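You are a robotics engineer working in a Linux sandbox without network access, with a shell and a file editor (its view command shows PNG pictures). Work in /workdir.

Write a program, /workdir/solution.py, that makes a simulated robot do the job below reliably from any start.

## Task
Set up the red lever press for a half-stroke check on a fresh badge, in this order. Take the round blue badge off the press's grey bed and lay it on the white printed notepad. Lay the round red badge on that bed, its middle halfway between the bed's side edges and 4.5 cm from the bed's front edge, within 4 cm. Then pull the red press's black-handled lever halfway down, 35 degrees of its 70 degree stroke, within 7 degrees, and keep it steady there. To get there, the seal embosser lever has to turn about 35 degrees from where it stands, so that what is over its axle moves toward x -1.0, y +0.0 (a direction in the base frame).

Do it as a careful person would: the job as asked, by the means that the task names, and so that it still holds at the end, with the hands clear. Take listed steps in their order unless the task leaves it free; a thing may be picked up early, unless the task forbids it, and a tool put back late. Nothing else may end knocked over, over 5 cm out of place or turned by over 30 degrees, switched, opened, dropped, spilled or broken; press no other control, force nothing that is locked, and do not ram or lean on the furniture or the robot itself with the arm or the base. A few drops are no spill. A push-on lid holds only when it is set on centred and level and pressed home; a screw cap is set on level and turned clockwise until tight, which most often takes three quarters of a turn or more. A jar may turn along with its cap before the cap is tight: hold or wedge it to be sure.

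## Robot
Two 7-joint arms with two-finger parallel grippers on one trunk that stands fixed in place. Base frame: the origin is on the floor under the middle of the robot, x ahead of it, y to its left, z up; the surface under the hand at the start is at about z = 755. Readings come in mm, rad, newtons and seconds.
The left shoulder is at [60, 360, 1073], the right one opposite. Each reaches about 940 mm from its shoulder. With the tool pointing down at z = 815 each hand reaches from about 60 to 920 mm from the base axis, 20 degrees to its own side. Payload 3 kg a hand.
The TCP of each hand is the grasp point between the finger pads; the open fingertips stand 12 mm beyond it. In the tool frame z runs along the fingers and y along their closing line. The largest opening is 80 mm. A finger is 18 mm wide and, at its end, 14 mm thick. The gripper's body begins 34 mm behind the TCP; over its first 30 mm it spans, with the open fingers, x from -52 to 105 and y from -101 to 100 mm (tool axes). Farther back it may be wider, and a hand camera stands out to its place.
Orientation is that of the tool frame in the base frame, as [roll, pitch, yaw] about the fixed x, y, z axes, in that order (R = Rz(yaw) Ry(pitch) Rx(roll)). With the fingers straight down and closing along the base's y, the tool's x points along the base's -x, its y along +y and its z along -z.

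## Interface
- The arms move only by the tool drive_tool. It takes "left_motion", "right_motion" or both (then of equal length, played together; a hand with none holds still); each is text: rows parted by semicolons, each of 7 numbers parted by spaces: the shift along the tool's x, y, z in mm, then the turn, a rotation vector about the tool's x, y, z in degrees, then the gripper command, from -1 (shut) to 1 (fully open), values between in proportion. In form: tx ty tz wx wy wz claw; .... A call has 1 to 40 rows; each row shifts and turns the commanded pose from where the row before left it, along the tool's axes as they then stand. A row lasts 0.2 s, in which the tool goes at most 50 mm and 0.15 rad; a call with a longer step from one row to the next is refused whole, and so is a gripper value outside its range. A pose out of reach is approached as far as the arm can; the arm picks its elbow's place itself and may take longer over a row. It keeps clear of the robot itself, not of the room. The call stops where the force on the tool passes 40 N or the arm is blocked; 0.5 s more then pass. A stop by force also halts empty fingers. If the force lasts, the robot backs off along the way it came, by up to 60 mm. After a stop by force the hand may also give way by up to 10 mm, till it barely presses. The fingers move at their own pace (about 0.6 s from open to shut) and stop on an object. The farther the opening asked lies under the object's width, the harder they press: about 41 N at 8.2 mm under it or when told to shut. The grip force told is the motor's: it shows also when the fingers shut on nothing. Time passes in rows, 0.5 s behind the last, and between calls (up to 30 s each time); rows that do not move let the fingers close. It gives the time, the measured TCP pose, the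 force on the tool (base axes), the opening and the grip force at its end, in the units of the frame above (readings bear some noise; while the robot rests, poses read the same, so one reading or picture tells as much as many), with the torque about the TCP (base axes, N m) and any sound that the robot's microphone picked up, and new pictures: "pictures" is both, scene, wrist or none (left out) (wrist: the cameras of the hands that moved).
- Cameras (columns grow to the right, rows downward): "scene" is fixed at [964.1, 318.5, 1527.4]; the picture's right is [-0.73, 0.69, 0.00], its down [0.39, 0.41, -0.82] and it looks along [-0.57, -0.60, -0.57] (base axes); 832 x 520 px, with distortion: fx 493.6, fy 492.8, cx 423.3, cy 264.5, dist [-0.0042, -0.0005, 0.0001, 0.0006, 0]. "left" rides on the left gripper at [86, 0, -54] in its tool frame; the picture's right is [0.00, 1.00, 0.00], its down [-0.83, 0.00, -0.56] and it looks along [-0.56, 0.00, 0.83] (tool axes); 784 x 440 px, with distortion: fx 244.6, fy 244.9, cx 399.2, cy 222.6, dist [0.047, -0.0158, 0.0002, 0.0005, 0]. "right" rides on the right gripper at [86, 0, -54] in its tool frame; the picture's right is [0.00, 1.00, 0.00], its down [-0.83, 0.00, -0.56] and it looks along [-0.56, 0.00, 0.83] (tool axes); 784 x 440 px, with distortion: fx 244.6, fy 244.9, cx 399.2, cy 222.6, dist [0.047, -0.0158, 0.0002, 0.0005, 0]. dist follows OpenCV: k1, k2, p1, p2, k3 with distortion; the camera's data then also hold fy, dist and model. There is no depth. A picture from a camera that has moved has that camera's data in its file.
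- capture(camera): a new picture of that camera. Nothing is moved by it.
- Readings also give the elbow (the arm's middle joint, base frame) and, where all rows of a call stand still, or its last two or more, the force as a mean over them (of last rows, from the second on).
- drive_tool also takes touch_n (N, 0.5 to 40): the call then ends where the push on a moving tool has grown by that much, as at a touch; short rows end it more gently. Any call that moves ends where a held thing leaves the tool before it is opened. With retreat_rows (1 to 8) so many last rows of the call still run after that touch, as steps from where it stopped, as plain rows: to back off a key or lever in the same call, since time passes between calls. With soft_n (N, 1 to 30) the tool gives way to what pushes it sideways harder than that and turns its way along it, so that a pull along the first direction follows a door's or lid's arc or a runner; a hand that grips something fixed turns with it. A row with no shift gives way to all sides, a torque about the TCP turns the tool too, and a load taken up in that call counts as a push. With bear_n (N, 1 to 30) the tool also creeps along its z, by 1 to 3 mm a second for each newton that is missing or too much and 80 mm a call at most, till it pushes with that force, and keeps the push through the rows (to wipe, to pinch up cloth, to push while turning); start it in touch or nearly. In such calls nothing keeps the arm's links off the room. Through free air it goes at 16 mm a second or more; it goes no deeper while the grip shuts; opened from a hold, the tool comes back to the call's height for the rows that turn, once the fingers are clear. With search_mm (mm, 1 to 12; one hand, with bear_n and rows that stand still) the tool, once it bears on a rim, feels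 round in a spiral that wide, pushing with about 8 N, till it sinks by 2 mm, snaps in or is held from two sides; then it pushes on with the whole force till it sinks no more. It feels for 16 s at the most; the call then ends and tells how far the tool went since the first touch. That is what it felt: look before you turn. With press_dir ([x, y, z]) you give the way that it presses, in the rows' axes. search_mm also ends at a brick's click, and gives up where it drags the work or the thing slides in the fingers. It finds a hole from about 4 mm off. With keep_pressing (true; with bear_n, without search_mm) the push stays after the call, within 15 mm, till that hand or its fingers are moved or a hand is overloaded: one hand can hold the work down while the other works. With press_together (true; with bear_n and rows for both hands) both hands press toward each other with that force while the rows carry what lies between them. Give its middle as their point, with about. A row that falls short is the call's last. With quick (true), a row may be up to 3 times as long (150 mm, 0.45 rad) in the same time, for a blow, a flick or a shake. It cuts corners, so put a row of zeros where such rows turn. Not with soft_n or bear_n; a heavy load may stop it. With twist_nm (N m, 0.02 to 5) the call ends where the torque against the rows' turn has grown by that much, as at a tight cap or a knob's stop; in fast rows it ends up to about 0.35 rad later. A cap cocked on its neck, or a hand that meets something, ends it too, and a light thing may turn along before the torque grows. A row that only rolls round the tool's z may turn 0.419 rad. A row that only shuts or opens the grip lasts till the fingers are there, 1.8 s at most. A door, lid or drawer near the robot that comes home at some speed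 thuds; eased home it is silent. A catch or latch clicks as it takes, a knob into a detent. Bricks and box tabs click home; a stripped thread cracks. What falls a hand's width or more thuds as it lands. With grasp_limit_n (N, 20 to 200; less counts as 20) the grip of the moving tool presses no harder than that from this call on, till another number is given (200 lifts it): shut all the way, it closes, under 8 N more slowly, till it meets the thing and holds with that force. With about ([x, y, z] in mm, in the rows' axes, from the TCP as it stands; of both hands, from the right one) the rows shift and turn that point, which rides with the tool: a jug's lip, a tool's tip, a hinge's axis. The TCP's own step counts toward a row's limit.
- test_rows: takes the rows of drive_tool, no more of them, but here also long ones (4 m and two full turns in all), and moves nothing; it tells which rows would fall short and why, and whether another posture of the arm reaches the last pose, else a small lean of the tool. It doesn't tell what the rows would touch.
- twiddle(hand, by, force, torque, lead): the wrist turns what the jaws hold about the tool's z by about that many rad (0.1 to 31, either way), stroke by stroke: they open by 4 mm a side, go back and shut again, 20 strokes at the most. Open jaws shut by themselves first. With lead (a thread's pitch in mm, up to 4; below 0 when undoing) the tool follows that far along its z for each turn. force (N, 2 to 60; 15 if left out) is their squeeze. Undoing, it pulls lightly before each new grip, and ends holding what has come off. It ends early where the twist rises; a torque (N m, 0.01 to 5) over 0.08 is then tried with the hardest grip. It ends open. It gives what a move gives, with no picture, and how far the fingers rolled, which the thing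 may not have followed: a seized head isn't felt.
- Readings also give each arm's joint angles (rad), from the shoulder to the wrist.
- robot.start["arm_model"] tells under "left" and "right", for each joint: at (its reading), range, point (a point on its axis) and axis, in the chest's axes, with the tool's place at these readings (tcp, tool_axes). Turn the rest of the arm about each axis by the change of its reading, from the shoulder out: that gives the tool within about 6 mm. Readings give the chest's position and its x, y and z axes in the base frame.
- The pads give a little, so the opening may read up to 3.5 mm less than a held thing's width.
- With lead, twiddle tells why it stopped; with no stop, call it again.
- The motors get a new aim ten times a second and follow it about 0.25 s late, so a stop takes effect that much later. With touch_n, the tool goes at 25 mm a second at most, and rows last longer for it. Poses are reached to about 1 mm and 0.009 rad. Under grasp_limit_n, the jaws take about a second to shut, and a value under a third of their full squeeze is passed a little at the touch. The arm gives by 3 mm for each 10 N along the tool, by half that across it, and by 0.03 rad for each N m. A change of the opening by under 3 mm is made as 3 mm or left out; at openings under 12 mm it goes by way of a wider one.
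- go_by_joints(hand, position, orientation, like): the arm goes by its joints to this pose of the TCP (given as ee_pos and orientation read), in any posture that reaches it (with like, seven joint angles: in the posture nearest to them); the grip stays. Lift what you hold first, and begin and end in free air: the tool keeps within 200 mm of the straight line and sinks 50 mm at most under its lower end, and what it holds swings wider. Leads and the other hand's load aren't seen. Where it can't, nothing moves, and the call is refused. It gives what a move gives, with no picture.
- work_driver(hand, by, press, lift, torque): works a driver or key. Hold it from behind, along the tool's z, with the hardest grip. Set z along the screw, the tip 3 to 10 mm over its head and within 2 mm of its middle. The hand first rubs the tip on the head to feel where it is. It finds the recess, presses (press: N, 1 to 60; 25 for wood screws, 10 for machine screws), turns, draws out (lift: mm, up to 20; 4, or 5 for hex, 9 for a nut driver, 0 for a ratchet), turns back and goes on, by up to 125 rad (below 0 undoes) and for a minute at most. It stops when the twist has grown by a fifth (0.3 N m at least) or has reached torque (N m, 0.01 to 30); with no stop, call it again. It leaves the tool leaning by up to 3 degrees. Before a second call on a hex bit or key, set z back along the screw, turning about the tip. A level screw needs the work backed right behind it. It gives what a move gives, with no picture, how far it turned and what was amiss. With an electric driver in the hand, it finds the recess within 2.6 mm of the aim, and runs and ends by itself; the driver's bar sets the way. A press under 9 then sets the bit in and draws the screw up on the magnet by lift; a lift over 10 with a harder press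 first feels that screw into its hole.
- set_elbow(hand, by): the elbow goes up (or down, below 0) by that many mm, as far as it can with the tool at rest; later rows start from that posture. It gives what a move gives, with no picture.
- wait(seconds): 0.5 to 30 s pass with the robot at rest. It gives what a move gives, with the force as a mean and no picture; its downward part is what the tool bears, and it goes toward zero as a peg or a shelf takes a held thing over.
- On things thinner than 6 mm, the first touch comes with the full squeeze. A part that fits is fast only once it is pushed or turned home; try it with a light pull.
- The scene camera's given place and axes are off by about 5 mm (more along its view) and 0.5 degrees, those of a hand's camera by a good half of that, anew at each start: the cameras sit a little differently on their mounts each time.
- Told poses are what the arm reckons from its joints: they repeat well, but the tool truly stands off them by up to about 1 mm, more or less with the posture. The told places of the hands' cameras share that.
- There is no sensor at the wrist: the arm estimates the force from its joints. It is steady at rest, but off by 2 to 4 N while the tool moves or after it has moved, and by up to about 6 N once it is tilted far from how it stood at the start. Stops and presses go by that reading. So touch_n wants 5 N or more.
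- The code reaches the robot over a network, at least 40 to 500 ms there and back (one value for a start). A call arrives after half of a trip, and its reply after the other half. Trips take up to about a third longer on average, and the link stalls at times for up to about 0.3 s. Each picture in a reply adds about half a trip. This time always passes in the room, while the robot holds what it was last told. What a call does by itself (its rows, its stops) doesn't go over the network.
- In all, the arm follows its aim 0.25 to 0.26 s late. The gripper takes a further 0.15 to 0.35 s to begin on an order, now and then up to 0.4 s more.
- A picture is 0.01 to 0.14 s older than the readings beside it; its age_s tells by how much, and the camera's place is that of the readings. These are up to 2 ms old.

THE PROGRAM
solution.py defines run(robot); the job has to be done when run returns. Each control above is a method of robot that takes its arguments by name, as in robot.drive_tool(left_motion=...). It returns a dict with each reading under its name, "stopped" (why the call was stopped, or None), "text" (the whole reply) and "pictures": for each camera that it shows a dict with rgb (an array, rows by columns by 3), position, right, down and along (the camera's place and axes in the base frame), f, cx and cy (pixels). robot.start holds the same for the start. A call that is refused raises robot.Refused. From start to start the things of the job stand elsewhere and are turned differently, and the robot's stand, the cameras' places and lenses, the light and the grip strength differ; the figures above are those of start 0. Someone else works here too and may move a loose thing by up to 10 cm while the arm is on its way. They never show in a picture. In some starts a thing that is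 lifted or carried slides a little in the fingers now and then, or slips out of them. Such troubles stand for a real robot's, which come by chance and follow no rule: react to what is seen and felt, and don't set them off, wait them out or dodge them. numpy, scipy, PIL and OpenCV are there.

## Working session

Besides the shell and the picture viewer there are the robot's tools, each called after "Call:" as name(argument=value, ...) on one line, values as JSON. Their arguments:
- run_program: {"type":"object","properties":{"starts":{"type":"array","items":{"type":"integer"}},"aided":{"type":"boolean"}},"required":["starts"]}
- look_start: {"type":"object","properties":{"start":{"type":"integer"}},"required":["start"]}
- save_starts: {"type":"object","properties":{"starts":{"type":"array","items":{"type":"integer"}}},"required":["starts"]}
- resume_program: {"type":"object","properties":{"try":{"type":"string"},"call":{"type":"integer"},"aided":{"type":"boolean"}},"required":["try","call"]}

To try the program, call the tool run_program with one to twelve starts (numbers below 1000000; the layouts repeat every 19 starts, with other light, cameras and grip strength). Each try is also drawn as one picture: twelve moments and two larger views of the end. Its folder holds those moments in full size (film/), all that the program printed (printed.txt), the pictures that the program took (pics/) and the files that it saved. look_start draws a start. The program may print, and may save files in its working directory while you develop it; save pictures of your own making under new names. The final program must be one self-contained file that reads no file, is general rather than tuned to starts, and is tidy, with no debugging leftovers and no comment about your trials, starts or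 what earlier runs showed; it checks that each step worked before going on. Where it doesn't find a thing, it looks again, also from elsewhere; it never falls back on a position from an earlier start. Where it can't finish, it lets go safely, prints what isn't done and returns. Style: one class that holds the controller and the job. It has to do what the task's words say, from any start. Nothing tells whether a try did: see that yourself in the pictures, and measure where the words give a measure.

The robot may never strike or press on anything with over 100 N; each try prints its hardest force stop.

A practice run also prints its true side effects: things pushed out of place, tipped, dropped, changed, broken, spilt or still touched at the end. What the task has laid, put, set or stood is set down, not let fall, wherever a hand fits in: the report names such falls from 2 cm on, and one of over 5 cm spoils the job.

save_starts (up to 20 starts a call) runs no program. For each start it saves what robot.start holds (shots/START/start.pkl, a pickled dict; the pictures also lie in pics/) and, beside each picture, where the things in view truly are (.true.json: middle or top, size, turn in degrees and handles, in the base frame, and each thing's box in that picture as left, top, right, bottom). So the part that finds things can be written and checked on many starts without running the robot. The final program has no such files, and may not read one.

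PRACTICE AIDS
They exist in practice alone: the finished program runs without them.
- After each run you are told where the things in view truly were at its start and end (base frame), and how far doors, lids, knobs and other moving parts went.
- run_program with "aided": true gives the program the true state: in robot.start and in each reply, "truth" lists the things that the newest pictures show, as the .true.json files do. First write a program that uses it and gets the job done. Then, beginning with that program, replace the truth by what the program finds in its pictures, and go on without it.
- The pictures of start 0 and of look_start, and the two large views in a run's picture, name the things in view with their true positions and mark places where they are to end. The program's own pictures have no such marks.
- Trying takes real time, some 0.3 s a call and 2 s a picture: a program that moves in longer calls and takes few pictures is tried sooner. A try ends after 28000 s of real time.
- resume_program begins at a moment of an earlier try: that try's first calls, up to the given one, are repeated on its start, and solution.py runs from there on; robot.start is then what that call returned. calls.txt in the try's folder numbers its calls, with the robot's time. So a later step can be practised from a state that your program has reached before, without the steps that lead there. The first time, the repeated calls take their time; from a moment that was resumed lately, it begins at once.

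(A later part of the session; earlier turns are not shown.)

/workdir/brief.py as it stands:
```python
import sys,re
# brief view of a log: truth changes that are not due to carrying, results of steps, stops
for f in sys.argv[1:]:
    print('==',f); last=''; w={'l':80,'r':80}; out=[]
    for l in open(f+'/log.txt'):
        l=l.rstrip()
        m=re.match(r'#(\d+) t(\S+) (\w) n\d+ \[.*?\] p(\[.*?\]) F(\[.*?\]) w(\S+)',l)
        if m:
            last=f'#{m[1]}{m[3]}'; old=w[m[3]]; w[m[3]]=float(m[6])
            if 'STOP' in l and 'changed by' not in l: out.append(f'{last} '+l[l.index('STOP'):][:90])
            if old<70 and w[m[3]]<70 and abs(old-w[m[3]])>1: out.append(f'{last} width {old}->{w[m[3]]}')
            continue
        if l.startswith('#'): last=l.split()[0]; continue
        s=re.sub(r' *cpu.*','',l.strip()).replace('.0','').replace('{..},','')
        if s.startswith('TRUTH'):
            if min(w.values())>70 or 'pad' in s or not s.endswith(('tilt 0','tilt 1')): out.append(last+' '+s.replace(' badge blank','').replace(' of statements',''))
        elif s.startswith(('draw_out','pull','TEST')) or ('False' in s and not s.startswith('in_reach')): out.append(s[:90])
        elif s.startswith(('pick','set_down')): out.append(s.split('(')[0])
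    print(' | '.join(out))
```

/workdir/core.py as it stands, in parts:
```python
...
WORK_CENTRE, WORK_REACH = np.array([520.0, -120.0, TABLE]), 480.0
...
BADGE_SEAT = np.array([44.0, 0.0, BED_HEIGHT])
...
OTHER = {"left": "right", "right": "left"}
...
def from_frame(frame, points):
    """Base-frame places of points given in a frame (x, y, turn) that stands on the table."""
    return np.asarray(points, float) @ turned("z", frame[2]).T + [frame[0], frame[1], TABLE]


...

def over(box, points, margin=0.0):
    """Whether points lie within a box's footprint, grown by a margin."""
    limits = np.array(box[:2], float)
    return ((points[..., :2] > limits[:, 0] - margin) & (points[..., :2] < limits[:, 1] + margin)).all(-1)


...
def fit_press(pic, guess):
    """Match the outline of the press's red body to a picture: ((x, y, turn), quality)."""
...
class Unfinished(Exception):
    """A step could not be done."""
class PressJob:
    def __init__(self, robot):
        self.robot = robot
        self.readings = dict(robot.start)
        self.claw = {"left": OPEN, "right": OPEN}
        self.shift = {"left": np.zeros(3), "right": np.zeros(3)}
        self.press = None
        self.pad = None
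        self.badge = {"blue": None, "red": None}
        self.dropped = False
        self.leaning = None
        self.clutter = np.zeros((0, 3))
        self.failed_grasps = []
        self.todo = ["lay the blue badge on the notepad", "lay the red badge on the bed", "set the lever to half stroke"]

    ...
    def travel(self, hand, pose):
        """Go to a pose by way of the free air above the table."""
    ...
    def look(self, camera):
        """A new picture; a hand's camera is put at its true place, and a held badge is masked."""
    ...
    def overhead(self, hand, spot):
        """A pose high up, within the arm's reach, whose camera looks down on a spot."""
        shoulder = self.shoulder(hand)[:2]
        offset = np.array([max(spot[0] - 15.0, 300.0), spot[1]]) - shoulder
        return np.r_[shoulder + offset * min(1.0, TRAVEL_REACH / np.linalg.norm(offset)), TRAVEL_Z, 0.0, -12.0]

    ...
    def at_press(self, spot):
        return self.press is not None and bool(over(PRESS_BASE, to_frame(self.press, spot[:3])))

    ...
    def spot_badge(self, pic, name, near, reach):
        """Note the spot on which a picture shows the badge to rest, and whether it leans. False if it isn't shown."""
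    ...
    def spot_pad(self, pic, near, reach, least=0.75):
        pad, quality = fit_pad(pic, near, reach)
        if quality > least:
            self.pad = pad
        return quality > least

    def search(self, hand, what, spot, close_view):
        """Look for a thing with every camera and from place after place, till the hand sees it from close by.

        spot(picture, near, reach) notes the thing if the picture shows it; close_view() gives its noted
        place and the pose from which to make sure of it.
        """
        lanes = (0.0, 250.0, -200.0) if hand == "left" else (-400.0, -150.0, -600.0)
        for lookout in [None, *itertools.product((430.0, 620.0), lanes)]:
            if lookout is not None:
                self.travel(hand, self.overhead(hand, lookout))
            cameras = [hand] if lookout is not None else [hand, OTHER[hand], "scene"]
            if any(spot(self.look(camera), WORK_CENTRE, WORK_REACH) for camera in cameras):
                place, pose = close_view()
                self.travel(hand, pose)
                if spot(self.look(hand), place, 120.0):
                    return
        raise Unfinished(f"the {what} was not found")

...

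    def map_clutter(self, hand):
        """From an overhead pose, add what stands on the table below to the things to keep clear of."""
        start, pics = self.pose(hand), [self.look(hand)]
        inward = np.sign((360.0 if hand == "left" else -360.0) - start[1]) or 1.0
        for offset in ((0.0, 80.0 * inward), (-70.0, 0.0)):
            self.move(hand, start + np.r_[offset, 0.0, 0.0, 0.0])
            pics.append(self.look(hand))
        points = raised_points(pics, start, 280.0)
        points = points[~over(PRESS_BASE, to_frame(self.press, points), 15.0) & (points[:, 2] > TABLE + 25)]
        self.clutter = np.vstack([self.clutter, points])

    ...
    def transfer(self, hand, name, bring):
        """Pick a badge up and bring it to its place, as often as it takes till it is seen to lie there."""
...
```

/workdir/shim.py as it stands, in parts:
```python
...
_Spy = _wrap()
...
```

```bash
cd /workdir && python3 - <<'EOF'
s = open('core.py').read()
old = s[s.index('    def search(self'):s.index('    def map_clutter(self')]
new = '''    def search(self, hand, what, spot, confirm, likely=()):
        """Look for a thing with every camera and from place after place, the likely lookouts first.

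        spot(picture, near, reach) notes the thing if the picture shows it; confirm() then makes sure of it.
        """
        lanes = (0.0, 250.0, -200.0) if hand == "left" else (-400.0, -150.0, -600.0)
        for lookout in [None, *likely, *(self.overhead(hand, (x, y)) for x in (430.0, 620.0) for y in lanes)]:
            if lookout is not None:
                self.travel(hand, lookout)
            cameras = [hand] if lookout is not None else [hand, OTHER[hand], "scene"]
            if any(spot(self.look(camera), WORK_CENTRE, WORK_REACH) for camera in cameras) and confirm():
                return
        raise Unfinished(f"the {what} was not found")

    def find_badge(self, hand, name):
        """Find a badge and bring the hand over it. One that the press hides from there is checked on the way down."""
        def confirm():
            spot = self.badge[name]
            hidden = self.leaning is not None or self.at_press(spot)
            self.travel(hand, self.overhead(hand, spot))
            return hidden or self.spot_badge(self.look(hand), name, spot, 120.0)

        self.search(hand, f"{name} badge", lambda pic, near, reach: self.spot_badge(pic, name, near, reach), confirm,
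                    front_views(self.press)[:1] if self.retrying else ())

    def find_pad(self, hand):
        """Find the notepad and bring the hand over it."""
        def confirm():
            self.travel(hand, self.overhead(hand, self.pad))
            return self.spot_pad(self.look(hand), self.pad, 120.0)

        self.search(hand, "notepad", self.spot_pad, confirm)

    def find_press(self):
        """Find the press by the blue badge on its bed, and measure it from the front."""
        self.find_badge("right", "blue")
        guess = np.r_[self.badge["blue"][:2] - BADGE_SEAT[:2], 0.0]
        for lookout in front_views(guess):
            self.travel("right", lookout)
            press, quality = fit_press(self.look("right"), guess)
            if quality > 0.25:
                self.press = press
                return
        raise Unfinished("the red press was not found")

'''
s = s.replace(old, new)
s = s.replace('''def over(box, points''', '''def front_views(press):
    """Poses whose camera looks at a press from the front, and under its head."""
    return [np.r_[from_frame(press, place), press[2], 5.0] for place in ((-40, 0, 260), (-60, -40, 330), (-80, 30, 290))]


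def over(box, points''')
s = s.replace('self.dropped', 'self.retrying')
open('core.py', 'w').write(s)
EOF
python3 brief.py runs/022_* | sed 's/#1l TRUTH[^|]*| //g' | cut -c1-600; grep -h "fit_press\|fit_lever" runs/022_*/log.txt | cut -c1-60 | awk '{printf "%s | ", $0} END {print ""}' | tr -s ' '
cat core.py shim.py > solution.py && cat >> solution.py <<'EOF'

def run(robot):
    j = PressJob(_Spy(robot))
    j.press = np.array([455.0, -201.0, -0.2]); j.pad = np.array([479.7, -465.8, 87.0]); j.shift['right'] = np.array([0.6, -1.8, -5.1])
    try:
        j.retrying = True
        j.travel('right', j.overhead('right', (605, -150)))
        real = j.look
        j.look = lambda c: real('right')
        j.find_badge('right', 'blue')
        j.look = real
        j.transfer('right', 'blue', j.bring_to_pad)
    finally:
        open('log.txt', 'w').write('\n'.join(_LOG) + '\n')
EOF
```

```text
== runs/022_start57
pick | set_down | pick | set_down | pull(right,-0.50) -> True
== runs/022_start59
pick | set_down | pick | set_down | pull(right,-0.50) -> True
== runs/022_start61
pick | set_down | pick | set_down | pull(right,0.25) -> True
== runs/022_start62
#25r TRUTH blue [501, -202, 799] tilt 0 | #26 TRUTH blue [532, -210, 799] tilt 0 | #27r TRUTH blue [575, -222, 799] tilt 0 | close_on(right,[496.6, -201.4, 808.9, -0.2, 15]) -> False | pick(right,blue) -> False | spot_badge(blue,[576.4, -224.9, 795],1200) -> False [576.4, -224.9, 795] | spot_badge(blue,[576.5, -224.7, 795],1200) -> False [576.5, -224.7, 795] | spot_badge(blue,[520, -120, 755],4800) -> False [576.5, -224.7, 795] | spot_badge(blue,[576.3, -225.6, 795],1200) -> False [576.3, -225.6, 795] | spot_badge(blue,[520, -120, 755],4800) -> False [576.3, -225.6, 795] | spot_badge(blue,[520
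== runs/022_start63
pick | set_down | pick | #69l TRUTH red [548, -150, 799] tilt 0 | set_down | pull(right,-0.50) -> True
== runs/022_start65
pick | #38r TRUTH blue [450, -319, 765] tilt 0 | set_down | pick | #66l STOP stopped in row 5 (left hand): the held thing left the tool; the commanded pose is now | #66l width 56.7->11.1 | pick | set_down | pull(right,-10) -> True
== runs/022_start67
pick | set_down | pick | set_down | pull(right,-0.50) -> True
== runs/022_start70
#25r TRUTH blue [551, -152, 799] tilt 0 | #26 TRUTH blue [594, -167, 799] tilt 0 | #37r TRUTH blue [548, -167, 799] tilt 0 | draw_out(right,[593.3, -168.7, 795]) -> None | pick | #56r TRUTH blue [463, -374, 765] tilt 0 | set_down | pick | set_down | pull(right,-0.75) -> True
== runs/022_start74
#25r TRUTH blue [546, -163, 799] tilt 0 | #26 TRUTH blue [556, -166, 799] tilt 0 | #27r TRUTH blue [563, -168, 799] tilt 0 | #36r TRUTH blue [562, -167, 799] tilt 0 | #37r TRUTH blue [517, -167, 799] tilt 0 | #38r TRUTH blue [516, -167, 799] tilt 0 | draw_out(right,[561.9, -167.6, 795]) -> None | #49r TRUTH blue [496, -167, 799] tilt 0 | #50r TRUTH blue [493, -166, 799] tilt 0 | draw_out(right,[516.9, -167, 795]) -> None | pick | set_down | pick | set_down | pull(right,-0.75) -> True
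== runs/022_start75
pick | set_down | pick | #69l TRUTH red [549, -151, 799] tilt 0 | set_down | pull(right,00) -> True
 fit_press -> ([504.1, -199.0, -0.1],0.70) cpu 0.2 | fit_lever -> (-0.50,0.97) cpu 0.0 | fit_lever -> (36.25,0.95) cpu 0.0 | fit_lever -> (36.25,0.95) cpu 0.0 | fit_press -> ([455.7, -150.2, 0.4],0.58) cpu 0.2 | fit_lever -> (-0.50,0.96) cpu 0.0 | fit_lever -> (35.25,0.95) cpu 0.0 | fit_lever -> (35.25,0.95) cpu 0.0 | fit_press -> ([557.0, -150.0, 0.1],0.34) cpu 0.3 | fit_lever -> (0.25,0.90) cpu 0.0 | fit_lever -> (35.75,0.89) cpu 0.0 | fit_lever -> (35.75,0.89) cpu 0.0 | fit_press -> ([456.6, -200.6, -0.2],0.67) cpu 0.2 | fit_press -> ([505.2, -150.1, -0.1],0.71) cpu 0.2 | fit_lever -> (-0.50,0.96) cpu 0.0 | fit_lever -> (35.50,0.96) cpu 0.0 | fit_lever -> (35.50,0.96) cpu 0.0 | fit_press -> ([504.7, -148.8, -0.0],0.56) cpu 0.2 | fit_lever -> (-1.00,0.91) cpu 0.0 | fit_lever -> (36.00,0.85) cpu 0.0 | fit_lever -> (36.00,0.85) cpu 0.0 | fit_press -> ([504.9, -150.1, 0.2],0.67) cpu 0.2 | fit_lever -> (-0.50,0.96) cpu 0.0 | fit_lever -> (35.50,0.96) cpu 0.0 | fit_lever -> (35.75,0.95) cpu 0.0 | fit_press -> ([504.9, -150.8, -0.3],0.52) cpu 0.2 | fit_lever -> (-0.75,0.94) cpu 0.0 | fit_lever -> (34.50,0.87) cpu 0.0 | fit_lever -> (34.50,0.87) cpu 0.0 | fit_press -> ([454.4, -149.9, 0.1],0.63) cpu 0.2 | fit_lever -> (-0.75,0.96) cpu 0.0 | fit_lever -> (35.00,0.94) cpu 0.0 | fit_lever -> (35.00,0.94) cpu 0.0 | fit_press -> ([505.7, -150.0, 0.0],0.63) cpu 0.2 | fit_lever -> (0.00,0.96) cpu 0.0 | fit_lever -> (35.00,0.95) cpu 0.0 | fit_lever -> (35.00,0.95) cpu 0.0 | 
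```

Call:
resume_program(try="022_start62", call=33, aided=true)

```text
start 62: the program ran to its end; ended at 140 s after 59 calls; force stops 0; side effects: none; picture: runs/023_start62/film.png
truly, at the start (base frame, mm): blue badge blank middle [496.0, -200.0, 799.0], turned -90.0 degrees; pad of statements middle [479.0, -462.0, 758.0], turned 176.0 degrees; red badge blank middle [481.0, -48.0, 759.0], turned -150.0 degrees; seal embosser bed top [541.0, -200.0, 795.0], turned -90.0 degrees; seal embosser lever middle [600.0, -254.0, 1010.0], turned to 0.0 degrees (shut 0.0, open 70.0)
truly, at the end (base frame, mm): blue badge blank middle [478.0, -466.0, 765.0], turned -92.0 degrees; pad of statements middle [479.0, -462.0, 758.0], turned 176.0 degrees; red badge blank middle [481.0, -48.0, 759.0], turned -150.0 degrees; seal embosser bed top [541.0, -200.0, 795.0], turned -90.0 degrees; seal embosser lever middle [600.0, -254.0, 1010.0], turned to 0.0 degrees (shut 0.0, open 70.0); black binder clip middle [500.0, -665.0, 820.0], turned -30.0 degrees; black fuser gear middle [400.0, -665.0, 817.0], turned -90.0 degrees; old mains adapter middle [500.0, -665.0, 784.0], turned -90.0 degrees; old mains adapter middle [400.0, -665.0, 784.0], turned -90.0 degrees; black binder clip middle [600.0, -665.0, 820.0], turned 30.0 degrees; badge press ram middle [700.0, -340.0, 840.0], slid to -1.0 (shut -1.0, open 31.0); old mains adapter middle [600.0, -665.0, 784.0], turned -90.0 degrees; badge press lever middle [720.0, -404.0, 1013.0], turned to 0.0 degrees (shut 0.0, open 70.0); red flowered tin middle [500.0, -705.0, 797.0], turned -90.0 degrees; white drive gear middle [500.0, -740.0, 817.0], turned 0.0 degrees; seal embosser ram middle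 [580.0, -200.0, 837.0], slid to -1.0 (shut -1.0, open 31.0)
truly, parts that move: seal embosser lever turns from 0 (shut) to 70 (open) degrees: 0 at the start, 0 to 0 on the way, 0 at the end; badge press lever turns from 0 (shut) to 70 (open) degrees: 0 at the start, 0 to 0 on the way, 0 at the end; badge press ram slides from -1 (shut) to 31 (open) mm: -1 at the start, -1 to -1 on the way, -1 at the end; cream cabinet top drawer key turns from 0 (shut) to 90 (open) degrees: -0 at the start, -0 to -0 on the way, -0 at the end; cream cabinet top drawer slides from 0 (shut) to 285 (open) mm: 0 at the start, 0 to 0 on the way, 0 at the end; seal embosser ram slides from -1 (shut) to 31 (open) mm: -1 at the start, -1 to -1 on the way, -1 at the end
```

```bash
cd /workdir && grep -v "look(\|capture\|^#" runs/023_start62/log.txt | cut -c1-130
```

```text
  TRUTH blue badge blank [575.0, -222.0, 799.0] tilt 0
  TRUTH pad of statements [479.0, -462.0, 758.0] tilt 0
  TRUTH red badge blank [481.0, -48.0, 759.0] tilt 0
  spot_badge({..},blue,[520.0, -120.0, 755.0],480.00) -> False None cpu 0.3
  spot_badge({..},blue,[520.0, -120.0, 755.0],480.00) -> False None cpu 0.3
  spot_badge({..},blue,[520.0, -120.0, 755.0],480.00) -> False None cpu 0.3
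  spot_badge({..},blue,[520.0, -120.0, 755.0],480.00) -> True [576.5, -223.6, 795.0] cpu 0.3
  search(right,..,([415.0, -200.9, 1015.0, -0.2, 5.0])) -> None  cpu 1.4
  spot_badge({..},blue,[520.0, -120.0, 755.0],480.00) -> False [576.5, -223.6, 795.0] cpu 0.3
  spot_badge({..},blue,[520.0, -120.0, 755.0],480.00) -> True [564.2, -221.1, 795.0] cpu 0.1
  search(right,..,()) -> None  cpu 0.4
  spot_badge({..},blue,[564.2, -221.1, 795.0],130.00) -> True [576.0, -223.5, 795.0] cpu 0.0
  spot_badge({..},blue,[564.2, -221.1, 795.0],130.00) -> True [576.0, -223.1, 795.0] cpu 0.0
  spot_badge({..},blue,[576.0, -223.1, 795.0],130.00) -> True [575.9, -223.4, 795.0] cpu 0.0
  spot_badge({..},blue,[576.0, -223.1, 795.0],130.00) -> True [576.7, -222.9, 795.0] cpu 0.0
  TRUTH blue badge blank [574.0, -222.0, 799.0] tilt 0
  TRUTH blue badge blank [533.0, -222.0, 799.0] tilt 0
  draw_out(right,[576.7, -222.9, 795.0]) -> None  cpu 0.0
  spot_badge({..},blue,[576.0, -223.1, 795.0],130.00) -> True [534.3, -223.0, 795.0] cpu 0.0
  spot_badge({..},blue,[534.3, -223.0, 795.0],130.00) -> True [534.1, -223.0, 795.0] cpu 0.0
  spot_badge({..},blue,[534.3, -223.0, 795.0],130.00) -> True [534.5, -222.8, 795.0] cpu 0.0
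  TRUTH blue badge blank [498.0, -220.0, 799.0] tilt 0
  TRUTH blue badge blank [497.0, -220.0, 799.0] tilt 0
  draw_out(right,[534.5, -222.8, 795.0]) -> None  cpu 0.0
  spot_badge({..},blue,[534.3, -223.0, 795.0],130.00) -> True [498.1, -220.4, 795.0] cpu 0.0
  spot_badge({..},blue,[498.1, -220.4, 795.0],130.00) -> True [497.9, -220.6, 795.0] cpu 0.0
  spot_badge({..},blue,[498.1, -220.4, 795.0],130.00) -> True [498.8, -219.8, 795.0] cpu 0.1
  TRUTH blue badge blank [497.0, -219.0, 799.0] tilt 0
  close_on(right,[495.7, -219.8, 808.9, -0.2, 15.0]) -> True  cpu 0.0
  pick(right,blue) -> True  cpu 0.8
  in_reach[476.6, -465.8, 1205.0, 0.0, 0.0] -> True  cpu 0.0
  plan(right) -> [496, -219, 0] [496, -219, 0] [495, -326, 0] [477, -466, 0] [477, -466, 0]  cpu 0.9
  TRUTH blue badge blank [478.0, -466.0, 810.0] tilt 1
    fit_pad -> ([477.9, -461.7, 87.0],0.60) cpu 0.1
  TRUTH blue badge blank [478.0, -465.0, 775.0] tilt 1
  TRUTH blue badge blank [478.0, -466.0, 770.0] tilt 0
  TRUTH blue badge blank [478.0, -466.0, 765.0] tilt 0
  set_down(right,[476.6, -465.8, 774.9, 0.0, 15.0]) -> True  cpu 0.0
    fit_pad -> ([479.8, -463.8, 87.0],0.93) cpu 0.1
  spot_badge({..},blue,[479.8, -463.8, 87.0],130.00) -> True [479.2, -467.0, 761.0] cpu 0.0
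  lies_right({..},blue) -> True  cpu 0.2
```

```bash
cd /workdir && wc -l core.py && sed -n 1,450p core.py
```

```text
918 core.py
"""Swap the badge on the red lever press and set its lever to half stroke.

Lengths are in mm and angles in degrees. A hand pose is (x, y, z, yaw, lean): the TCP in the base
frame, the turn about the vertical, and how far the fingers point forward from straight down.
The press's frame stands on the table under the middle of the bed's front edge, x toward the column.
"""
import contextlib
import itertools

import cv2
import numpy as np
from scipy import optimize
from scipy.spatial.transform import Rotation

TABLE = 755.0
FREE_Z, TRAVEL_Z, TRAVEL_REACH = TABLE + 420.0, TABLE + 450.0, 630.0
WORK_CENTRE, WORK_REACH = np.array([520.0, -120.0, TABLE]), 480.0

BADGE_RADIUS, BADGE_FACE, BADGE_THICK = 29.0, 27.0, 8.0
PAD_SIZE, PAD_THICK = (140.0, 100.0), 6.0
PAD = ((-70, 70), (-50, 50), (0, PAD_THICK))

BED_HEIGHT = 40.0
BED = ((0, 154), (-60, 60), (BED_HEIGHT, BED_HEIGHT))
PRESS_BASE = ((-2, 232), (-61, 61), (3, 39))
PRESS_COLUMN = ((156, 218), (-34.5, 34.5), (39, 130))
PRESS_HEAD = ((90, 206), (-34.5, 34.5), (97, 166))
PRESS_LABEL = ((90, 90), (-28, 28), (125, 146))
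PRESS_WALLS = (((-4, 0, 0), 0.0), ((60, 63, 0), -90.0), ((60, -63, 0), 90.0))   # a point at the foot, the yaw that faces it
UPRIGHT_LEVER = ((130, 160), (-70, -35), (114, 380))
BADGE_SEAT = np.array([44.0, 0.0, BED_HEIGHT])
PIVOT = np.array([145.0, -54.0, 129.0])
HANDLE_SPAN, HANDLE_GRIP, HANDLE_WIDTH = (150.0, 250.0), 230.0, 25.0
HALF_STROKE = 35.0

# Boxes in the tool frame: open fingers, body, front block, camera, wrist.
HAND = np.array([((-9, 9), (40, 55), (-8, 12)), ((-9, 9), (-55, -40), (-8, 12)),
                 ((-10, 10), (40, 66), (-36, -8)), ((-10, 10), (-66, -40), (-36, -8)),
                 ((-23, 23), (-101, 101), (-150, -36)), ((-52, -20), (-18, 18), (-80, -34)),
                 ((20, 111), (-14, 14), (-110, -47)), ((-52, 52), (-52, 52), (-270, -100))], float)
FINGER_TIP, FINGER_HALF_WIDTH = 12.0, 9.0
FINGERS_DOWN = np.diag([-1.0, 1.0, -1.0])
OPEN, SHUT = 1.0, -1.0
OTHER = {"left": "right", "right": "left"}
ELBOW_OUT = [-1.5, 0.95, 1.85, 2.0, -0.85, 1.7, 0.6]   # joint angles that keep the wrist well bent low over the table

GRASP_LEAN = 15.0    # keeps the hand's front block off the press's head
GRASP_DEPTH = 50.0   # deepest place on the bed where the hand still fits over a badge
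DRAG_LEAN, DRAG_DEPTH = 40.5, 104.0   # the lean at which a fingertip gets farthest under the head, and how far at most
DRAG_STROKE = 45.0
WALL_LEAN = 30.0     # the most that keeps the camera off the table at a badge that stands on edge
LOOKOUT = 130.0      # from this far above a spot the hand's camera shows all around it
CARRY_Z = TABLE + BED_HEIGHT + 12.0
LANE, GATE = -45.0, 125.0   # this far before the bed, or beside its middle, the hand may begin to turn
WRIST, WRIST_ROOM = 207.0, 335.0   # the wrist lies so far behind the TCP, and needs such room from the shoulder
YAWS = np.arange(-135.0, 136.0, 15.0)
TOUCH_N = 6.0


# ---------------------------------------------------------------- geometry

def turned(axis, degrees):
    return Rotation.from_euler(axis, degrees, degrees=True).as_matrix()


def tool_axes(pose):
    return turned("z", pose[3]) @ turned("y", -pose[4]) @ FINGERS_DOWN


def backed_off(pose, distance):
    """The pose drawn back along the fingers."""
    return pose - np.r_[tool_axes(pose)[:, 2] * distance, 0.0, 0.0]


def at_height(pose, z):
    return np.r_[pose[:2], z, pose[3:]]


def grasp_pose(spot, yaw):
    """The pose whose fingertips stand either side of a spot and just touch the surface there."""
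    axes = tool_axes([0, 0, 0, yaw, GRASP_LEAN])
    lowest = axes @ [FINGER_HALF_WIDTH, 0.0, FINGER_TIP]
    return np.r_[spot[:2] - axes[:2, 2] * FINGER_TIP, spot[2] - lowest[2], yaw, GRASP_LEAN]


def between(poses, step, turn_step, ease=False):
    """Poses along straight legs through the given ones, the first left out."""
    path = []
    for start, end in zip(poses, poses[1:]):
        span = max(np.linalg.norm((end - start)[:3]) / step, np.linalg.norm((end - start)[3:]) / turn_step)
        shares = np.linspace(0, 1, max(1, int(np.ceil(span * (1.5 if ease else 1.0)))) + 1)[1:]
        path += [start + (end - start) * (s * s * (3 - 2 * s) if ease else s) for s in shares]
    return path


def corners(box):
    return np.array([(x, y, z) for x in box[0] for y in box[1] for z in box[2]], float)


def box_surface(box, step=8.0):
    ticks = [np.linspace(low, high, int((high - low) / step) + 2) for low, high in box]
    points = np.stack(np.meshgrid(*ticks), -1).reshape(-1, 3)
    return np.unique(points[(points[:, :, None] == np.array(box)).any((1, 2))], axis=0)


PRESS_POINTS = np.vstack([box_surface(box) for box in (PRESS_BASE, PRESS_COLUMN, PRESS_HEAD, UPRIGHT_LEVER)])


def from_frame(frame, points):
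    """Base-frame places of points given in a frame (x, y, turn) that stands on the table."""
    return np.asarray(points, float) @ turned("z", frame[2]).T + [frame[0], frame[1], TABLE]


def to_frame(frame, points):
    return (np.asarray(points, float) - [frame[0], frame[1], TABLE]) @ turned("z", frame[2])


def front_views(press):
    """Poses whose camera looks at a press from the front, and under its head."""
    return [np.r_[from_frame(press, place), press[2], 5.0] for place in ((-40, 0, 260), (-60, -40, 330), (-80, 30, 290))]


def over(box, points, margin=0.0):
    """Whether points lie within a box's footprint, grown by a margin."""
    limits = np.array(box[:2], float)
    return ((points[..., :2] > limits[:, 0] - margin) & (points[..., :2] < limits[:, 1] + margin)).all(-1)


def clearance(poses, points):
    """Least distance between the hand at any of the poses and the points; below 0 where they meet."""
    middles, halves, least = HAND.mean(2), np.ptp(HAND, axis=2) / 2, np.inf
    for pose in poses:
        local = (points - pose[:3]) @ tool_axes(pose)
        local = local[(np.abs(local[:, :2]) < 150).all(1)]
        if len(local):
            gaps = np.abs(local[:, None] - middles) - halves
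            least = min(least, (np.linalg.norm(gaps.clip(0), axis=-1) + gaps.max(-1).clip(None, 0)).min())
    return least


# ---------------------------------------------------------------- vision

def prepare(pic, on_hand):
    """A picture with its colour cast taken out and the hand's own fingers masked."""
    rgb = np.asarray(pic["rgb"], np.float32)[..., :3]
    greys = rgb[::4, ::4].reshape(-1, 3)
    greys = greys[(greys.min(1) > 35) & (greys.max(1) < 245) & (greys.min(1) > 0.6 * greys.max(1))]
    cast = np.median(greys / greys.mean(1, keepdims=True), 0) if len(greys) > 200 else np.ones(3)
    clear = np.ones(rgb.shape[:2], np.uint8)
    if on_hand:
        rows, cols = np.indices(clear.shape)
        side, low = np.abs(cols - pic["cx"]) / pic["f"], (rows - pic["cy"]) / pic["f"]
        clear[(low > 0.22) & (side > 0.34) & (side < 0.65 + 1.3 * (low - 0.22))] = 0
        clear[low > 0.68] = 0
    return dict(pic, position=np.asarray(pic["position"], float), colour=(rgb / cast).astype(np.float32), clear=clear)


def project(pic, points):
    """Pixels of base-frame points; NaN for points outside the lens's field."""
    rel = np.asarray(points, float) - pic["position"]
    depth = rel @ np.asarray(pic["along"], float)
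    depth = np.where(depth > 5.0, depth, np.nan)
    x = rel @ np.asarray(pic["right"], float) / depth
    y = rel @ np.asarray(pic["down"], float) / depth
    k1, k2, p1, p2, k3 = pic.get("dist", np.zeros(5))
    r2 = x * x + y * y
    gain = np.where(r2 < 3.6, 1 + r2 * (k1 + r2 * (k2 + r2 * k3)), np.nan)
    u = x * gain + 2 * p1 * x * y + p2 * (r2 + 2 * x * x)
    v = y * gain + p1 * (r2 + 2 * y * y) + 2 * p2 * x * y
    return np.stack([pic["f"] * u + pic["cx"], pic.get("fy", pic["f"]) * v + pic["cy"]], -1)


def sample(pic, points):
    """Colours at a 2-D array of points, and which of them the picture shows."""
    uv = np.nan_to_num(project(pic, points), nan=-9.0).astype(np.float32)
    colours = cv2.remap(pic["colour"], uv, None, cv2.INTER_LINEAR, borderMode=cv2.BORDER_REPLICATE)
    return colours, cv2.remap(pic["clear"], uv, None, cv2.INTER_NEAREST) > 0


def level_grid(centre, z, half, step):
    """Points of a level square; rows run along x and columns along y."""
    ticks = np.arange(-round(half / step), round(half / step) + 1) * step
    x, y = np.meshgrid(centre[0] + ticks, centre[1] + ticks, indexing="ij")
    return np.stack([x, y, np.full_like(x, z)], -1)


def tint(colours, name):
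    """How red or blue colours are: about 0 for grey, up to 1 for the pure colour."""
    red, green, blue = colours[..., 0], colours[..., 1], colours[..., 2]
    if name == "blue":
        return np.clip((blue - (red + green) / 2) / (blue + 12.0), 0.0, 1.0)
    not_yellow = np.clip(2.0 - 5.0 * (green - blue) / (red - blue + 8.0).clip(8.0), 0.0, 1.0)
    return np.clip((red - np.maximum(green, blue)) / (red + 12.0), 0.0, 1.0) * not_yellow


def camera_shift(views):
    """How far a hand's camera sits off its told place (tool axes), from the seams between the open
    white fingers and their dark pads. Each view is (picture, TCP, tool axes)."""
    seam = np.vstack([np.linspace((9, 49.2, 10), (9, 48.7, -4.4), 8), np.linspace((7, 48.7, -5.4), (-7, 48.7, -5.4), 8)])
    seam = np.vstack([seam, seam * [1, -1, 1]])
    outward = np.sign(seam * [0, 1, 0])
    shift = np.zeros(3)
    for step, count in ((1.5, 9), (0.3, 6)):
        ticks = np.arange(-count, count + 1) * step
        shifts = shift + np.stack(np.meshgrid(ticks, ticks, ticks), -1).reshape(-1, 3)
        contrasts = []
        for pic, place, axes in views:
            shell, pad = (sample(pic, place + (seam + side * outward - shifts[:, None]) @ axes.T)[0].mean(-1)
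                          for side in (0.5 + 0.6 * step, -0.5 - 0.6 * step))
            contrasts.append(np.tanh((shell - pad) / 120.0))
        edges = np.min(contrasts, 0).reshape(len(shifts), 2, 2, -1).mean(-1)
        score = edges.mean((1, 2)) + edges[:, :, 0].min(1) - (shifts ** 2).sum(1) / 1500.0
        shift = shifts[score.argmax()]
    return shift if score.max() > 0.5 else np.zeros(3)


def fit_badge(pic, name, centre):
    """Fit a level circle to the edge between a badge's face and its white rim: (centre, quality)."""
    angles = np.linspace(0, 2 * np.pi, 48, endpoint=False)
    spokes = np.stack([np.cos(angles), np.sin(angles), 0 * angles], -1)
    radii = np.arange(12.0, 42.0, 0.5)
    centre = np.array(centre, float)
    for _ in range(3):
        colours, seen = sample(pic, centre + spokes[:, None] * radii[:, None])
        strength = tint(colours, name)
        face = np.percentile(strength[:, radii < 22], 75)
        inside = np.minimum(face, np.roll(strength, 10, 1))   # glare can pale a part of the face
        faded = strength <= 0.62 * inside
        falls = faded & ~np.roll(faded, 1, 1) & (inside > 0.2 * face) & seen & (radii > 18)
        found = falls.any(1)
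        if face < 0.15 or found.sum() < 20:
            return centre, 0.0
        edge = centre[:2] + spokes[found, :2] * (radii[falls.argmax(1)][found, None] - 0.25)
        fit = optimize.least_squares(lambda c: np.linalg.norm(edge - c[:2], axis=1) - c[2],
                                     [*centre[:2], BADGE_FACE], loss="cauchy", f_scale=0.8)
        centre[:2] = fit.x[:2]
    slack = 0.9 + np.linalg.norm(centre - pic["position"]) / pic["f"] / 3
    roundness = np.sum(np.abs(fit.fun) < slack) / len(angles)
    return centre, roundness * np.exp(-((fit.x[2] - BADGE_FACE) / 5.0) ** 2)


def badge_fits(pic, name, near, z, reach, most=8):
    """Circle fits to the badge-sized patches of that colour at height z."""
    step = 2.0
    grid = level_grid(near, z, reach + 40, step)
    colours, seen = sample(pic, grid)
    distance = np.linalg.norm(level_grid((0, 0), 0, 36, step), axis=-1)
    face, rim = (distance > 10) & (distance < 23), (distance > 27) & (distance < 34)
    match = cv2.filter2D(tint(colours, name) * seen, -1, (face / face.sum() - rim / rim.sum()).astype(np.float32))
    within = np.linalg.norm(grid[..., :2] - np.asarray(near)[:2], axis=-1) < reach + 20
    peaks = np.argwhere(within & (match > 0.08) & (match == cv2.dilate(match, np.ones((15, 15)))))
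    return [fit_badge(pic, name, grid[row, col]) for row, col in sorted(peaks, key=lambda p: -match[tuple(p)])[:most]]


def fit_leaning_badge(pic, name, press):
    """The best fit of a badge that leans against the press's base or stands on edge beside it:
    (the pose that grips it across its middle, quality)."""
    rests = [(tilt, np.cos(np.radians(tilt)) * min(2 * BADGE_RADIUS, BED_HEIGHT / np.sin(np.radians(tilt))))
             for tilt in range(25, 90, 5)] + [(90, gap) for gap in range(0, 50, 6)]
    best = None, 0.0
    for (foot, facing), (tilt, gap) in itertools.product(PRESS_WALLS, rests):
        yaw, foot = press[2] + facing, from_frame(press, foot)
        inward, axes = turned("z", yaw)[:, 0], turned("z", yaw) @ turned("y", -tilt)
        face = foot - inward * gap + axes @ [BADGE_RADIUS, 0.0, BADGE_THICK]
        view = dict(pic, **{key: pic[key] @ axes for key in ("right", "down", "along")})
        view["position"] = (pic["position"] - face) @ axes
        if view["position"][2] < 0.4 * np.linalg.norm(view["position"]):
            continue
        for centre, quality in badge_fits(view, name, (0.0, 0.0), 0.0, 70.0, most=3):
            quality *= np.exp(-(centre[0] / 12.0) ** 2)
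            if quality > best[1]:
                middle = face + axes @ (centre - [0.0, 0.0, BADGE_THICK / 2]) + [0.0, 0.0, 3.0]
                middle -= inward * max(0.0, 16.0 + (middle - foot) @ inward)
                best = np.r_[middle, yaw, min(tilt / 2, WALL_LEAN)], quality
    return best


def fit_pad(pic, near, reach):
    """The best pale rectangle of the notepad's size on the table: ((x, y, turn), quality)."""
    step = 2.0
    grid = level_grid(near, TABLE + PAD_THICK, reach + 100, step)
    colours, seen = sample(pic, grid)
    light = cv2.GaussianBlur(np.log(colours.mean(-1) + 10.0), (0, 0), 0.7)
    grey = (colours.min(-1) + 5.0) / (colours.max(-1) + 5.0) > 0.68
    layers = np.dstack([light, seen, grey]).astype(np.float32)
    size, (long, short) = len(grid), (round(side / 2 / step) for side in PAD_SIZE)
    best = None, -np.inf
    for turn in np.arange(0.0, 180.0, 3.0):
        warp = cv2.getRotationMatrix2D(((size - 1) / 2,) * 2, -turn, 1.0)
        light, seen, grey = cv2.split(cv2.warpAffine(layers, warp, (size, size)))
        sides, shown = [], []
        for axis, offset, window in ((0, long, (2 * short - 5, 1)), (1, short, (1, 2 * long - 5))):
            valid = ((np.roll(seen, 2, axis) > 0.99) & (np.roll(seen, -2, axis) > 0.99)).astype(np.float32)
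            wide, narrow = (np.roll(light, -gap, axis) - np.roll(light, gap, axis) for gap in (2, 1))
            share = cv2.blur(valid, window)
            for sign in (1, -1):
                edge = 0.75 * np.clip(sign * wide / 0.15, -0.5, 1.0) + 0.25 * np.tanh(sign * narrow / 0.25)
                sides.append(np.roll((cv2.blur(edge * valid, window) + 0.04) / (share + 0.1), sign * offset, axis))
                shown.append(np.roll(share, sign * offset, axis))
        inside = (2 * short - 6, 2 * long - 6)
        pale = np.minimum(1.0, 1.3 * cv2.blur(grey * seen, inside) / (cv2.blur(seen, inside) + 1e-3))
        score = (np.mean(sides, 0) + np.min(sides, 0)) / 2 * (np.mean(shown, 0) > 0.5) * pale
        row, col = np.unravel_index(score.argmax(), score.shape)
        if score[row, col] > best[1]:
            x, y = grid[0, 0, :2] + step * (cv2.invertAffineTransform(warp) @ [col, row, 1.0])[::-1]
            best = np.array([x, y, turn]), float(score[row, col])
    return best


def fit_press(pic, guess):
    """Match the outline of the press's red body to a picture: ((x, y, turn), quality)."""
    parts = [(corners(box), red) for box, red in
             ((PRESS_BASE, 1), (BED, 0), (PRESS_COLUMN, 1), (PRESS_HEAD, 1), (PRESS_LABEL, 0))]
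    zoom = 2
    redness = cv2.resize(tint(pic["colour"], "red") * pic["clear"], None, fx=zoom, fy=zoom)
    evidence = np.clip((redness - 0.28) / 0.12, -1, 1).astype(np.float32)

    def agreement(press):
        mask = np.zeros(evidence.shape, np.uint8)
        for points, red in parts:
            uv = (project(pic, from_frame(press, points)) + 0.5) * zoom - 0.5
            uv = uv[np.isfinite(uv).all(1)]
            if len(uv) > 2:
                cv2.fillConvexPoly(mask, cv2.convexHull(np.round(uv * 16).astype(np.int32)), red, shift=4)
        mean = cv2.mean(evidence, mask)[0]
        return mean * cv2.countNonZero(mask), mean

    seeds = [np.add(guess, (dx, dy, turn))
             for dx in range(-80, 21, 20) for dy in (-30, 0, 30) for turn in range(-30, 31, 15)]
    press = max(seeds, key=lambda seed: agreement(seed)[0])
    for size in (8.0, 3.0):
        simplex = press + np.vstack([np.zeros(3), np.diag([size, size, size / 2])])
        press = optimize.minimize(lambda p: -agreement(p)[0], press, method="Nelder-Mead",
                                  options=dict(initial_simplex=simplex, xatol=0.1, fatol=5.0)).x
    return press, agreement(press)[1]


def fit_lever(pic, press):
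    """The lever's angle, from where a side view shows its dark handle: (angle, quality)."""
    angles = np.arange(-8.0, 76.0, 0.5)
    reach = np.linspace(HANDLE_SPAN[0] + 8, HANDLE_SPAN[1] - 8, 15)
    offsets = np.array([-19.0, -7.0, 0.0, 7.0, 19.0])
    scores = []
    for angle in angles:
        line = from_frame(press, PIVOT + reach[:, None] * turned("y", -angle)[:, 2])
        across = np.cross(line - pic["position"], line[-1] - line[0])
        across /= np.linalg.norm(across, axis=1, keepdims=True)
        colours, seen = sample(pic, line[:, None] + across[:, None] * offsets[:, None])
        light = np.log(colours.max(-1) + 10.0)
        contrast = light[:, [0, -1]] - light[:, 1:-1].max(1, keepdims=True)
        scores.append(np.mean(np.tanh(contrast / 0.5) * seen[:, [0, -1]], 0).min())
    scores = np.array(scores)
    peak = (scores >= min(0.8 * scores.max(), scores.max())) & (np.abs(angles - angles[scores.argmax()]) < 4)
    return angles[peak].mean(), scores.max()


def raised_points(pics, centre, half):
    """Points on things that stand up from the table, by a plane sweep through the first picture."""
    eye = pics[0]["position"]
    ground = level_grid(centre, TABLE, half, 2.0)
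    shares = np.arange(0.0, 200.0, 6.0) / (eye[2] - TABLE)

    def detail(pic, points):
        colours, seen = sample(pic, points)
        light = cv2.GaussianBlur(np.log(colours + 25.0), (0, 0), 0.8)
        return light - cv2.GaussianBlur(light, (0, 0), 3.0), cv2.erode(seen.astype(np.uint8), np.ones((9, 9))) > 0

    reference, usable = detail(pics[0], ground)
    costs = []
    for share in shares:
        others = [detail(pic, ground + (eye - ground) * share) for pic in pics[1:]]
        mismatch = np.mean([np.abs(texture - reference).mean(-1) for texture, _ in others], 0)
        costs.append(np.where(np.all([seen for _, seen in others], 0), cv2.blur(mismatch, (7, 7)), np.inf))
    costs = np.array(costs)
    flat, best, energy = costs[:3].min(0), costs.min(0), cv2.blur(np.abs(reference).mean(-1), (7, 7))
    raised = usable & np.isfinite(flat) & (best < 0.6 * flat) & (best < 0.55 * energy) & (energy > 0.025)
    raised = cv2.morphologyEx(raised.astype(np.uint8), cv2.MORPH_OPEN, np.ones((3, 3))) > 0
    points = (ground + (eye - ground) * shares[costs.argmin(0)][..., None])[raised]
    return np.unique(np.round(points / 6.0), axis=0) * 6.0


# ---------------------------------------------------------------- the job

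class Unfinished(Exception):
    """A step could not be done."""


class PressJob:
    def __init__(self, robot):
        self.robot = robot
        self.readings = dict(robot.start)
        self.claw = {"left": OPEN, "right": OPEN}
        self.shift = {"left": np.zeros(3), "right": np.zeros(3)}
        self.press = None
        self.pad = None
        self.badge = {"blue": None, "red": None}
        self.retrying = False
        self.leaning = None
        self.clutter = np.zeros((0, 3))
        self.failed_grasps = []
        self.todo = ["lay the blue badge on the notepad", "lay the red badge on the bed", "set the lever to half stroke"]

    # ------------------------------------------------------------ controller

    def frame(self, hand):
        """The measured TCP and tool axes."""
        return (np.array(self.readings[f"{hand}_ee_pos"], float),
                Rotation.from_euler("xyz", self.readings[f"{hand}_orientation"]).as_matrix())

    def pose(self, hand):
        place, axes = self.frame(hand)
        upright = axes @ FINGERS_DOWN
        return np.r_[place, np.degrees([np.arctan2(-upright[0, 1], upright[1, 1]), np.arcsin(upright[2, 0])])]

    def rows(self, hand, path):
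        """The motion argument that leads the hand from where it is through the poses."""
        (place, axes), rows = self.frame(hand), []
        for pose in path:
            turn = Rotation.from_matrix(axes.T @ tool_axes(pose)).as_rotvec(degrees=True)
            rows.append(" ".join(f"{value:.3f}" for value in (*(pose[:3] - place) @ axes, *turn, self.claw[hand])))
            place, axes = pose[:3], tool_axes(pose)
        return {f"{hand}_motion": "; ".join(rows)}

    def follow(self, hand, path, **options):
        """Drive through the poses, one a row. False where the robot stopped on the way or fell short."""
        for first in range(0, len(path), 40):
            reply = self.robot.drive_tool(**self.rows(hand, path[first:first + 40]), **options)
            self.readings.update(reply)
            if reply["stopped"]:
                return False
        return np.abs(self.pose(hand) - path[-1]).max() < 12.0

    def move(self, hand, *poses, step=45.0):
        return self.follow(hand, between([self.pose(hand), *poses], step, 7.5, ease=True))

    def feel(self, hand, pose, step=0.6):
        """Creep toward a pose. True where the hand touched something on the way."""
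        return not self.follow(hand, between([self.pose(hand), pose], step, 2.0), touch_n=TOUCH_N)

    def grip(self, hand, claw):
        self.claw[hand] = claw
        self.readings.update(self.robot.drive_tool(**{f"{hand}_motion": f"0 0 0 0 0 0 {claw}"}))

    def holds(self, hand, width):
        return self.claw[hand] == SHUT and -7.0 < self.readings[f"{hand}_gripper_width"] - width < 3.0

    def wait(self, seconds):
        self.readings.update(self.robot.wait(seconds=seconds))

    def in_reach(self, hand, poses):
```

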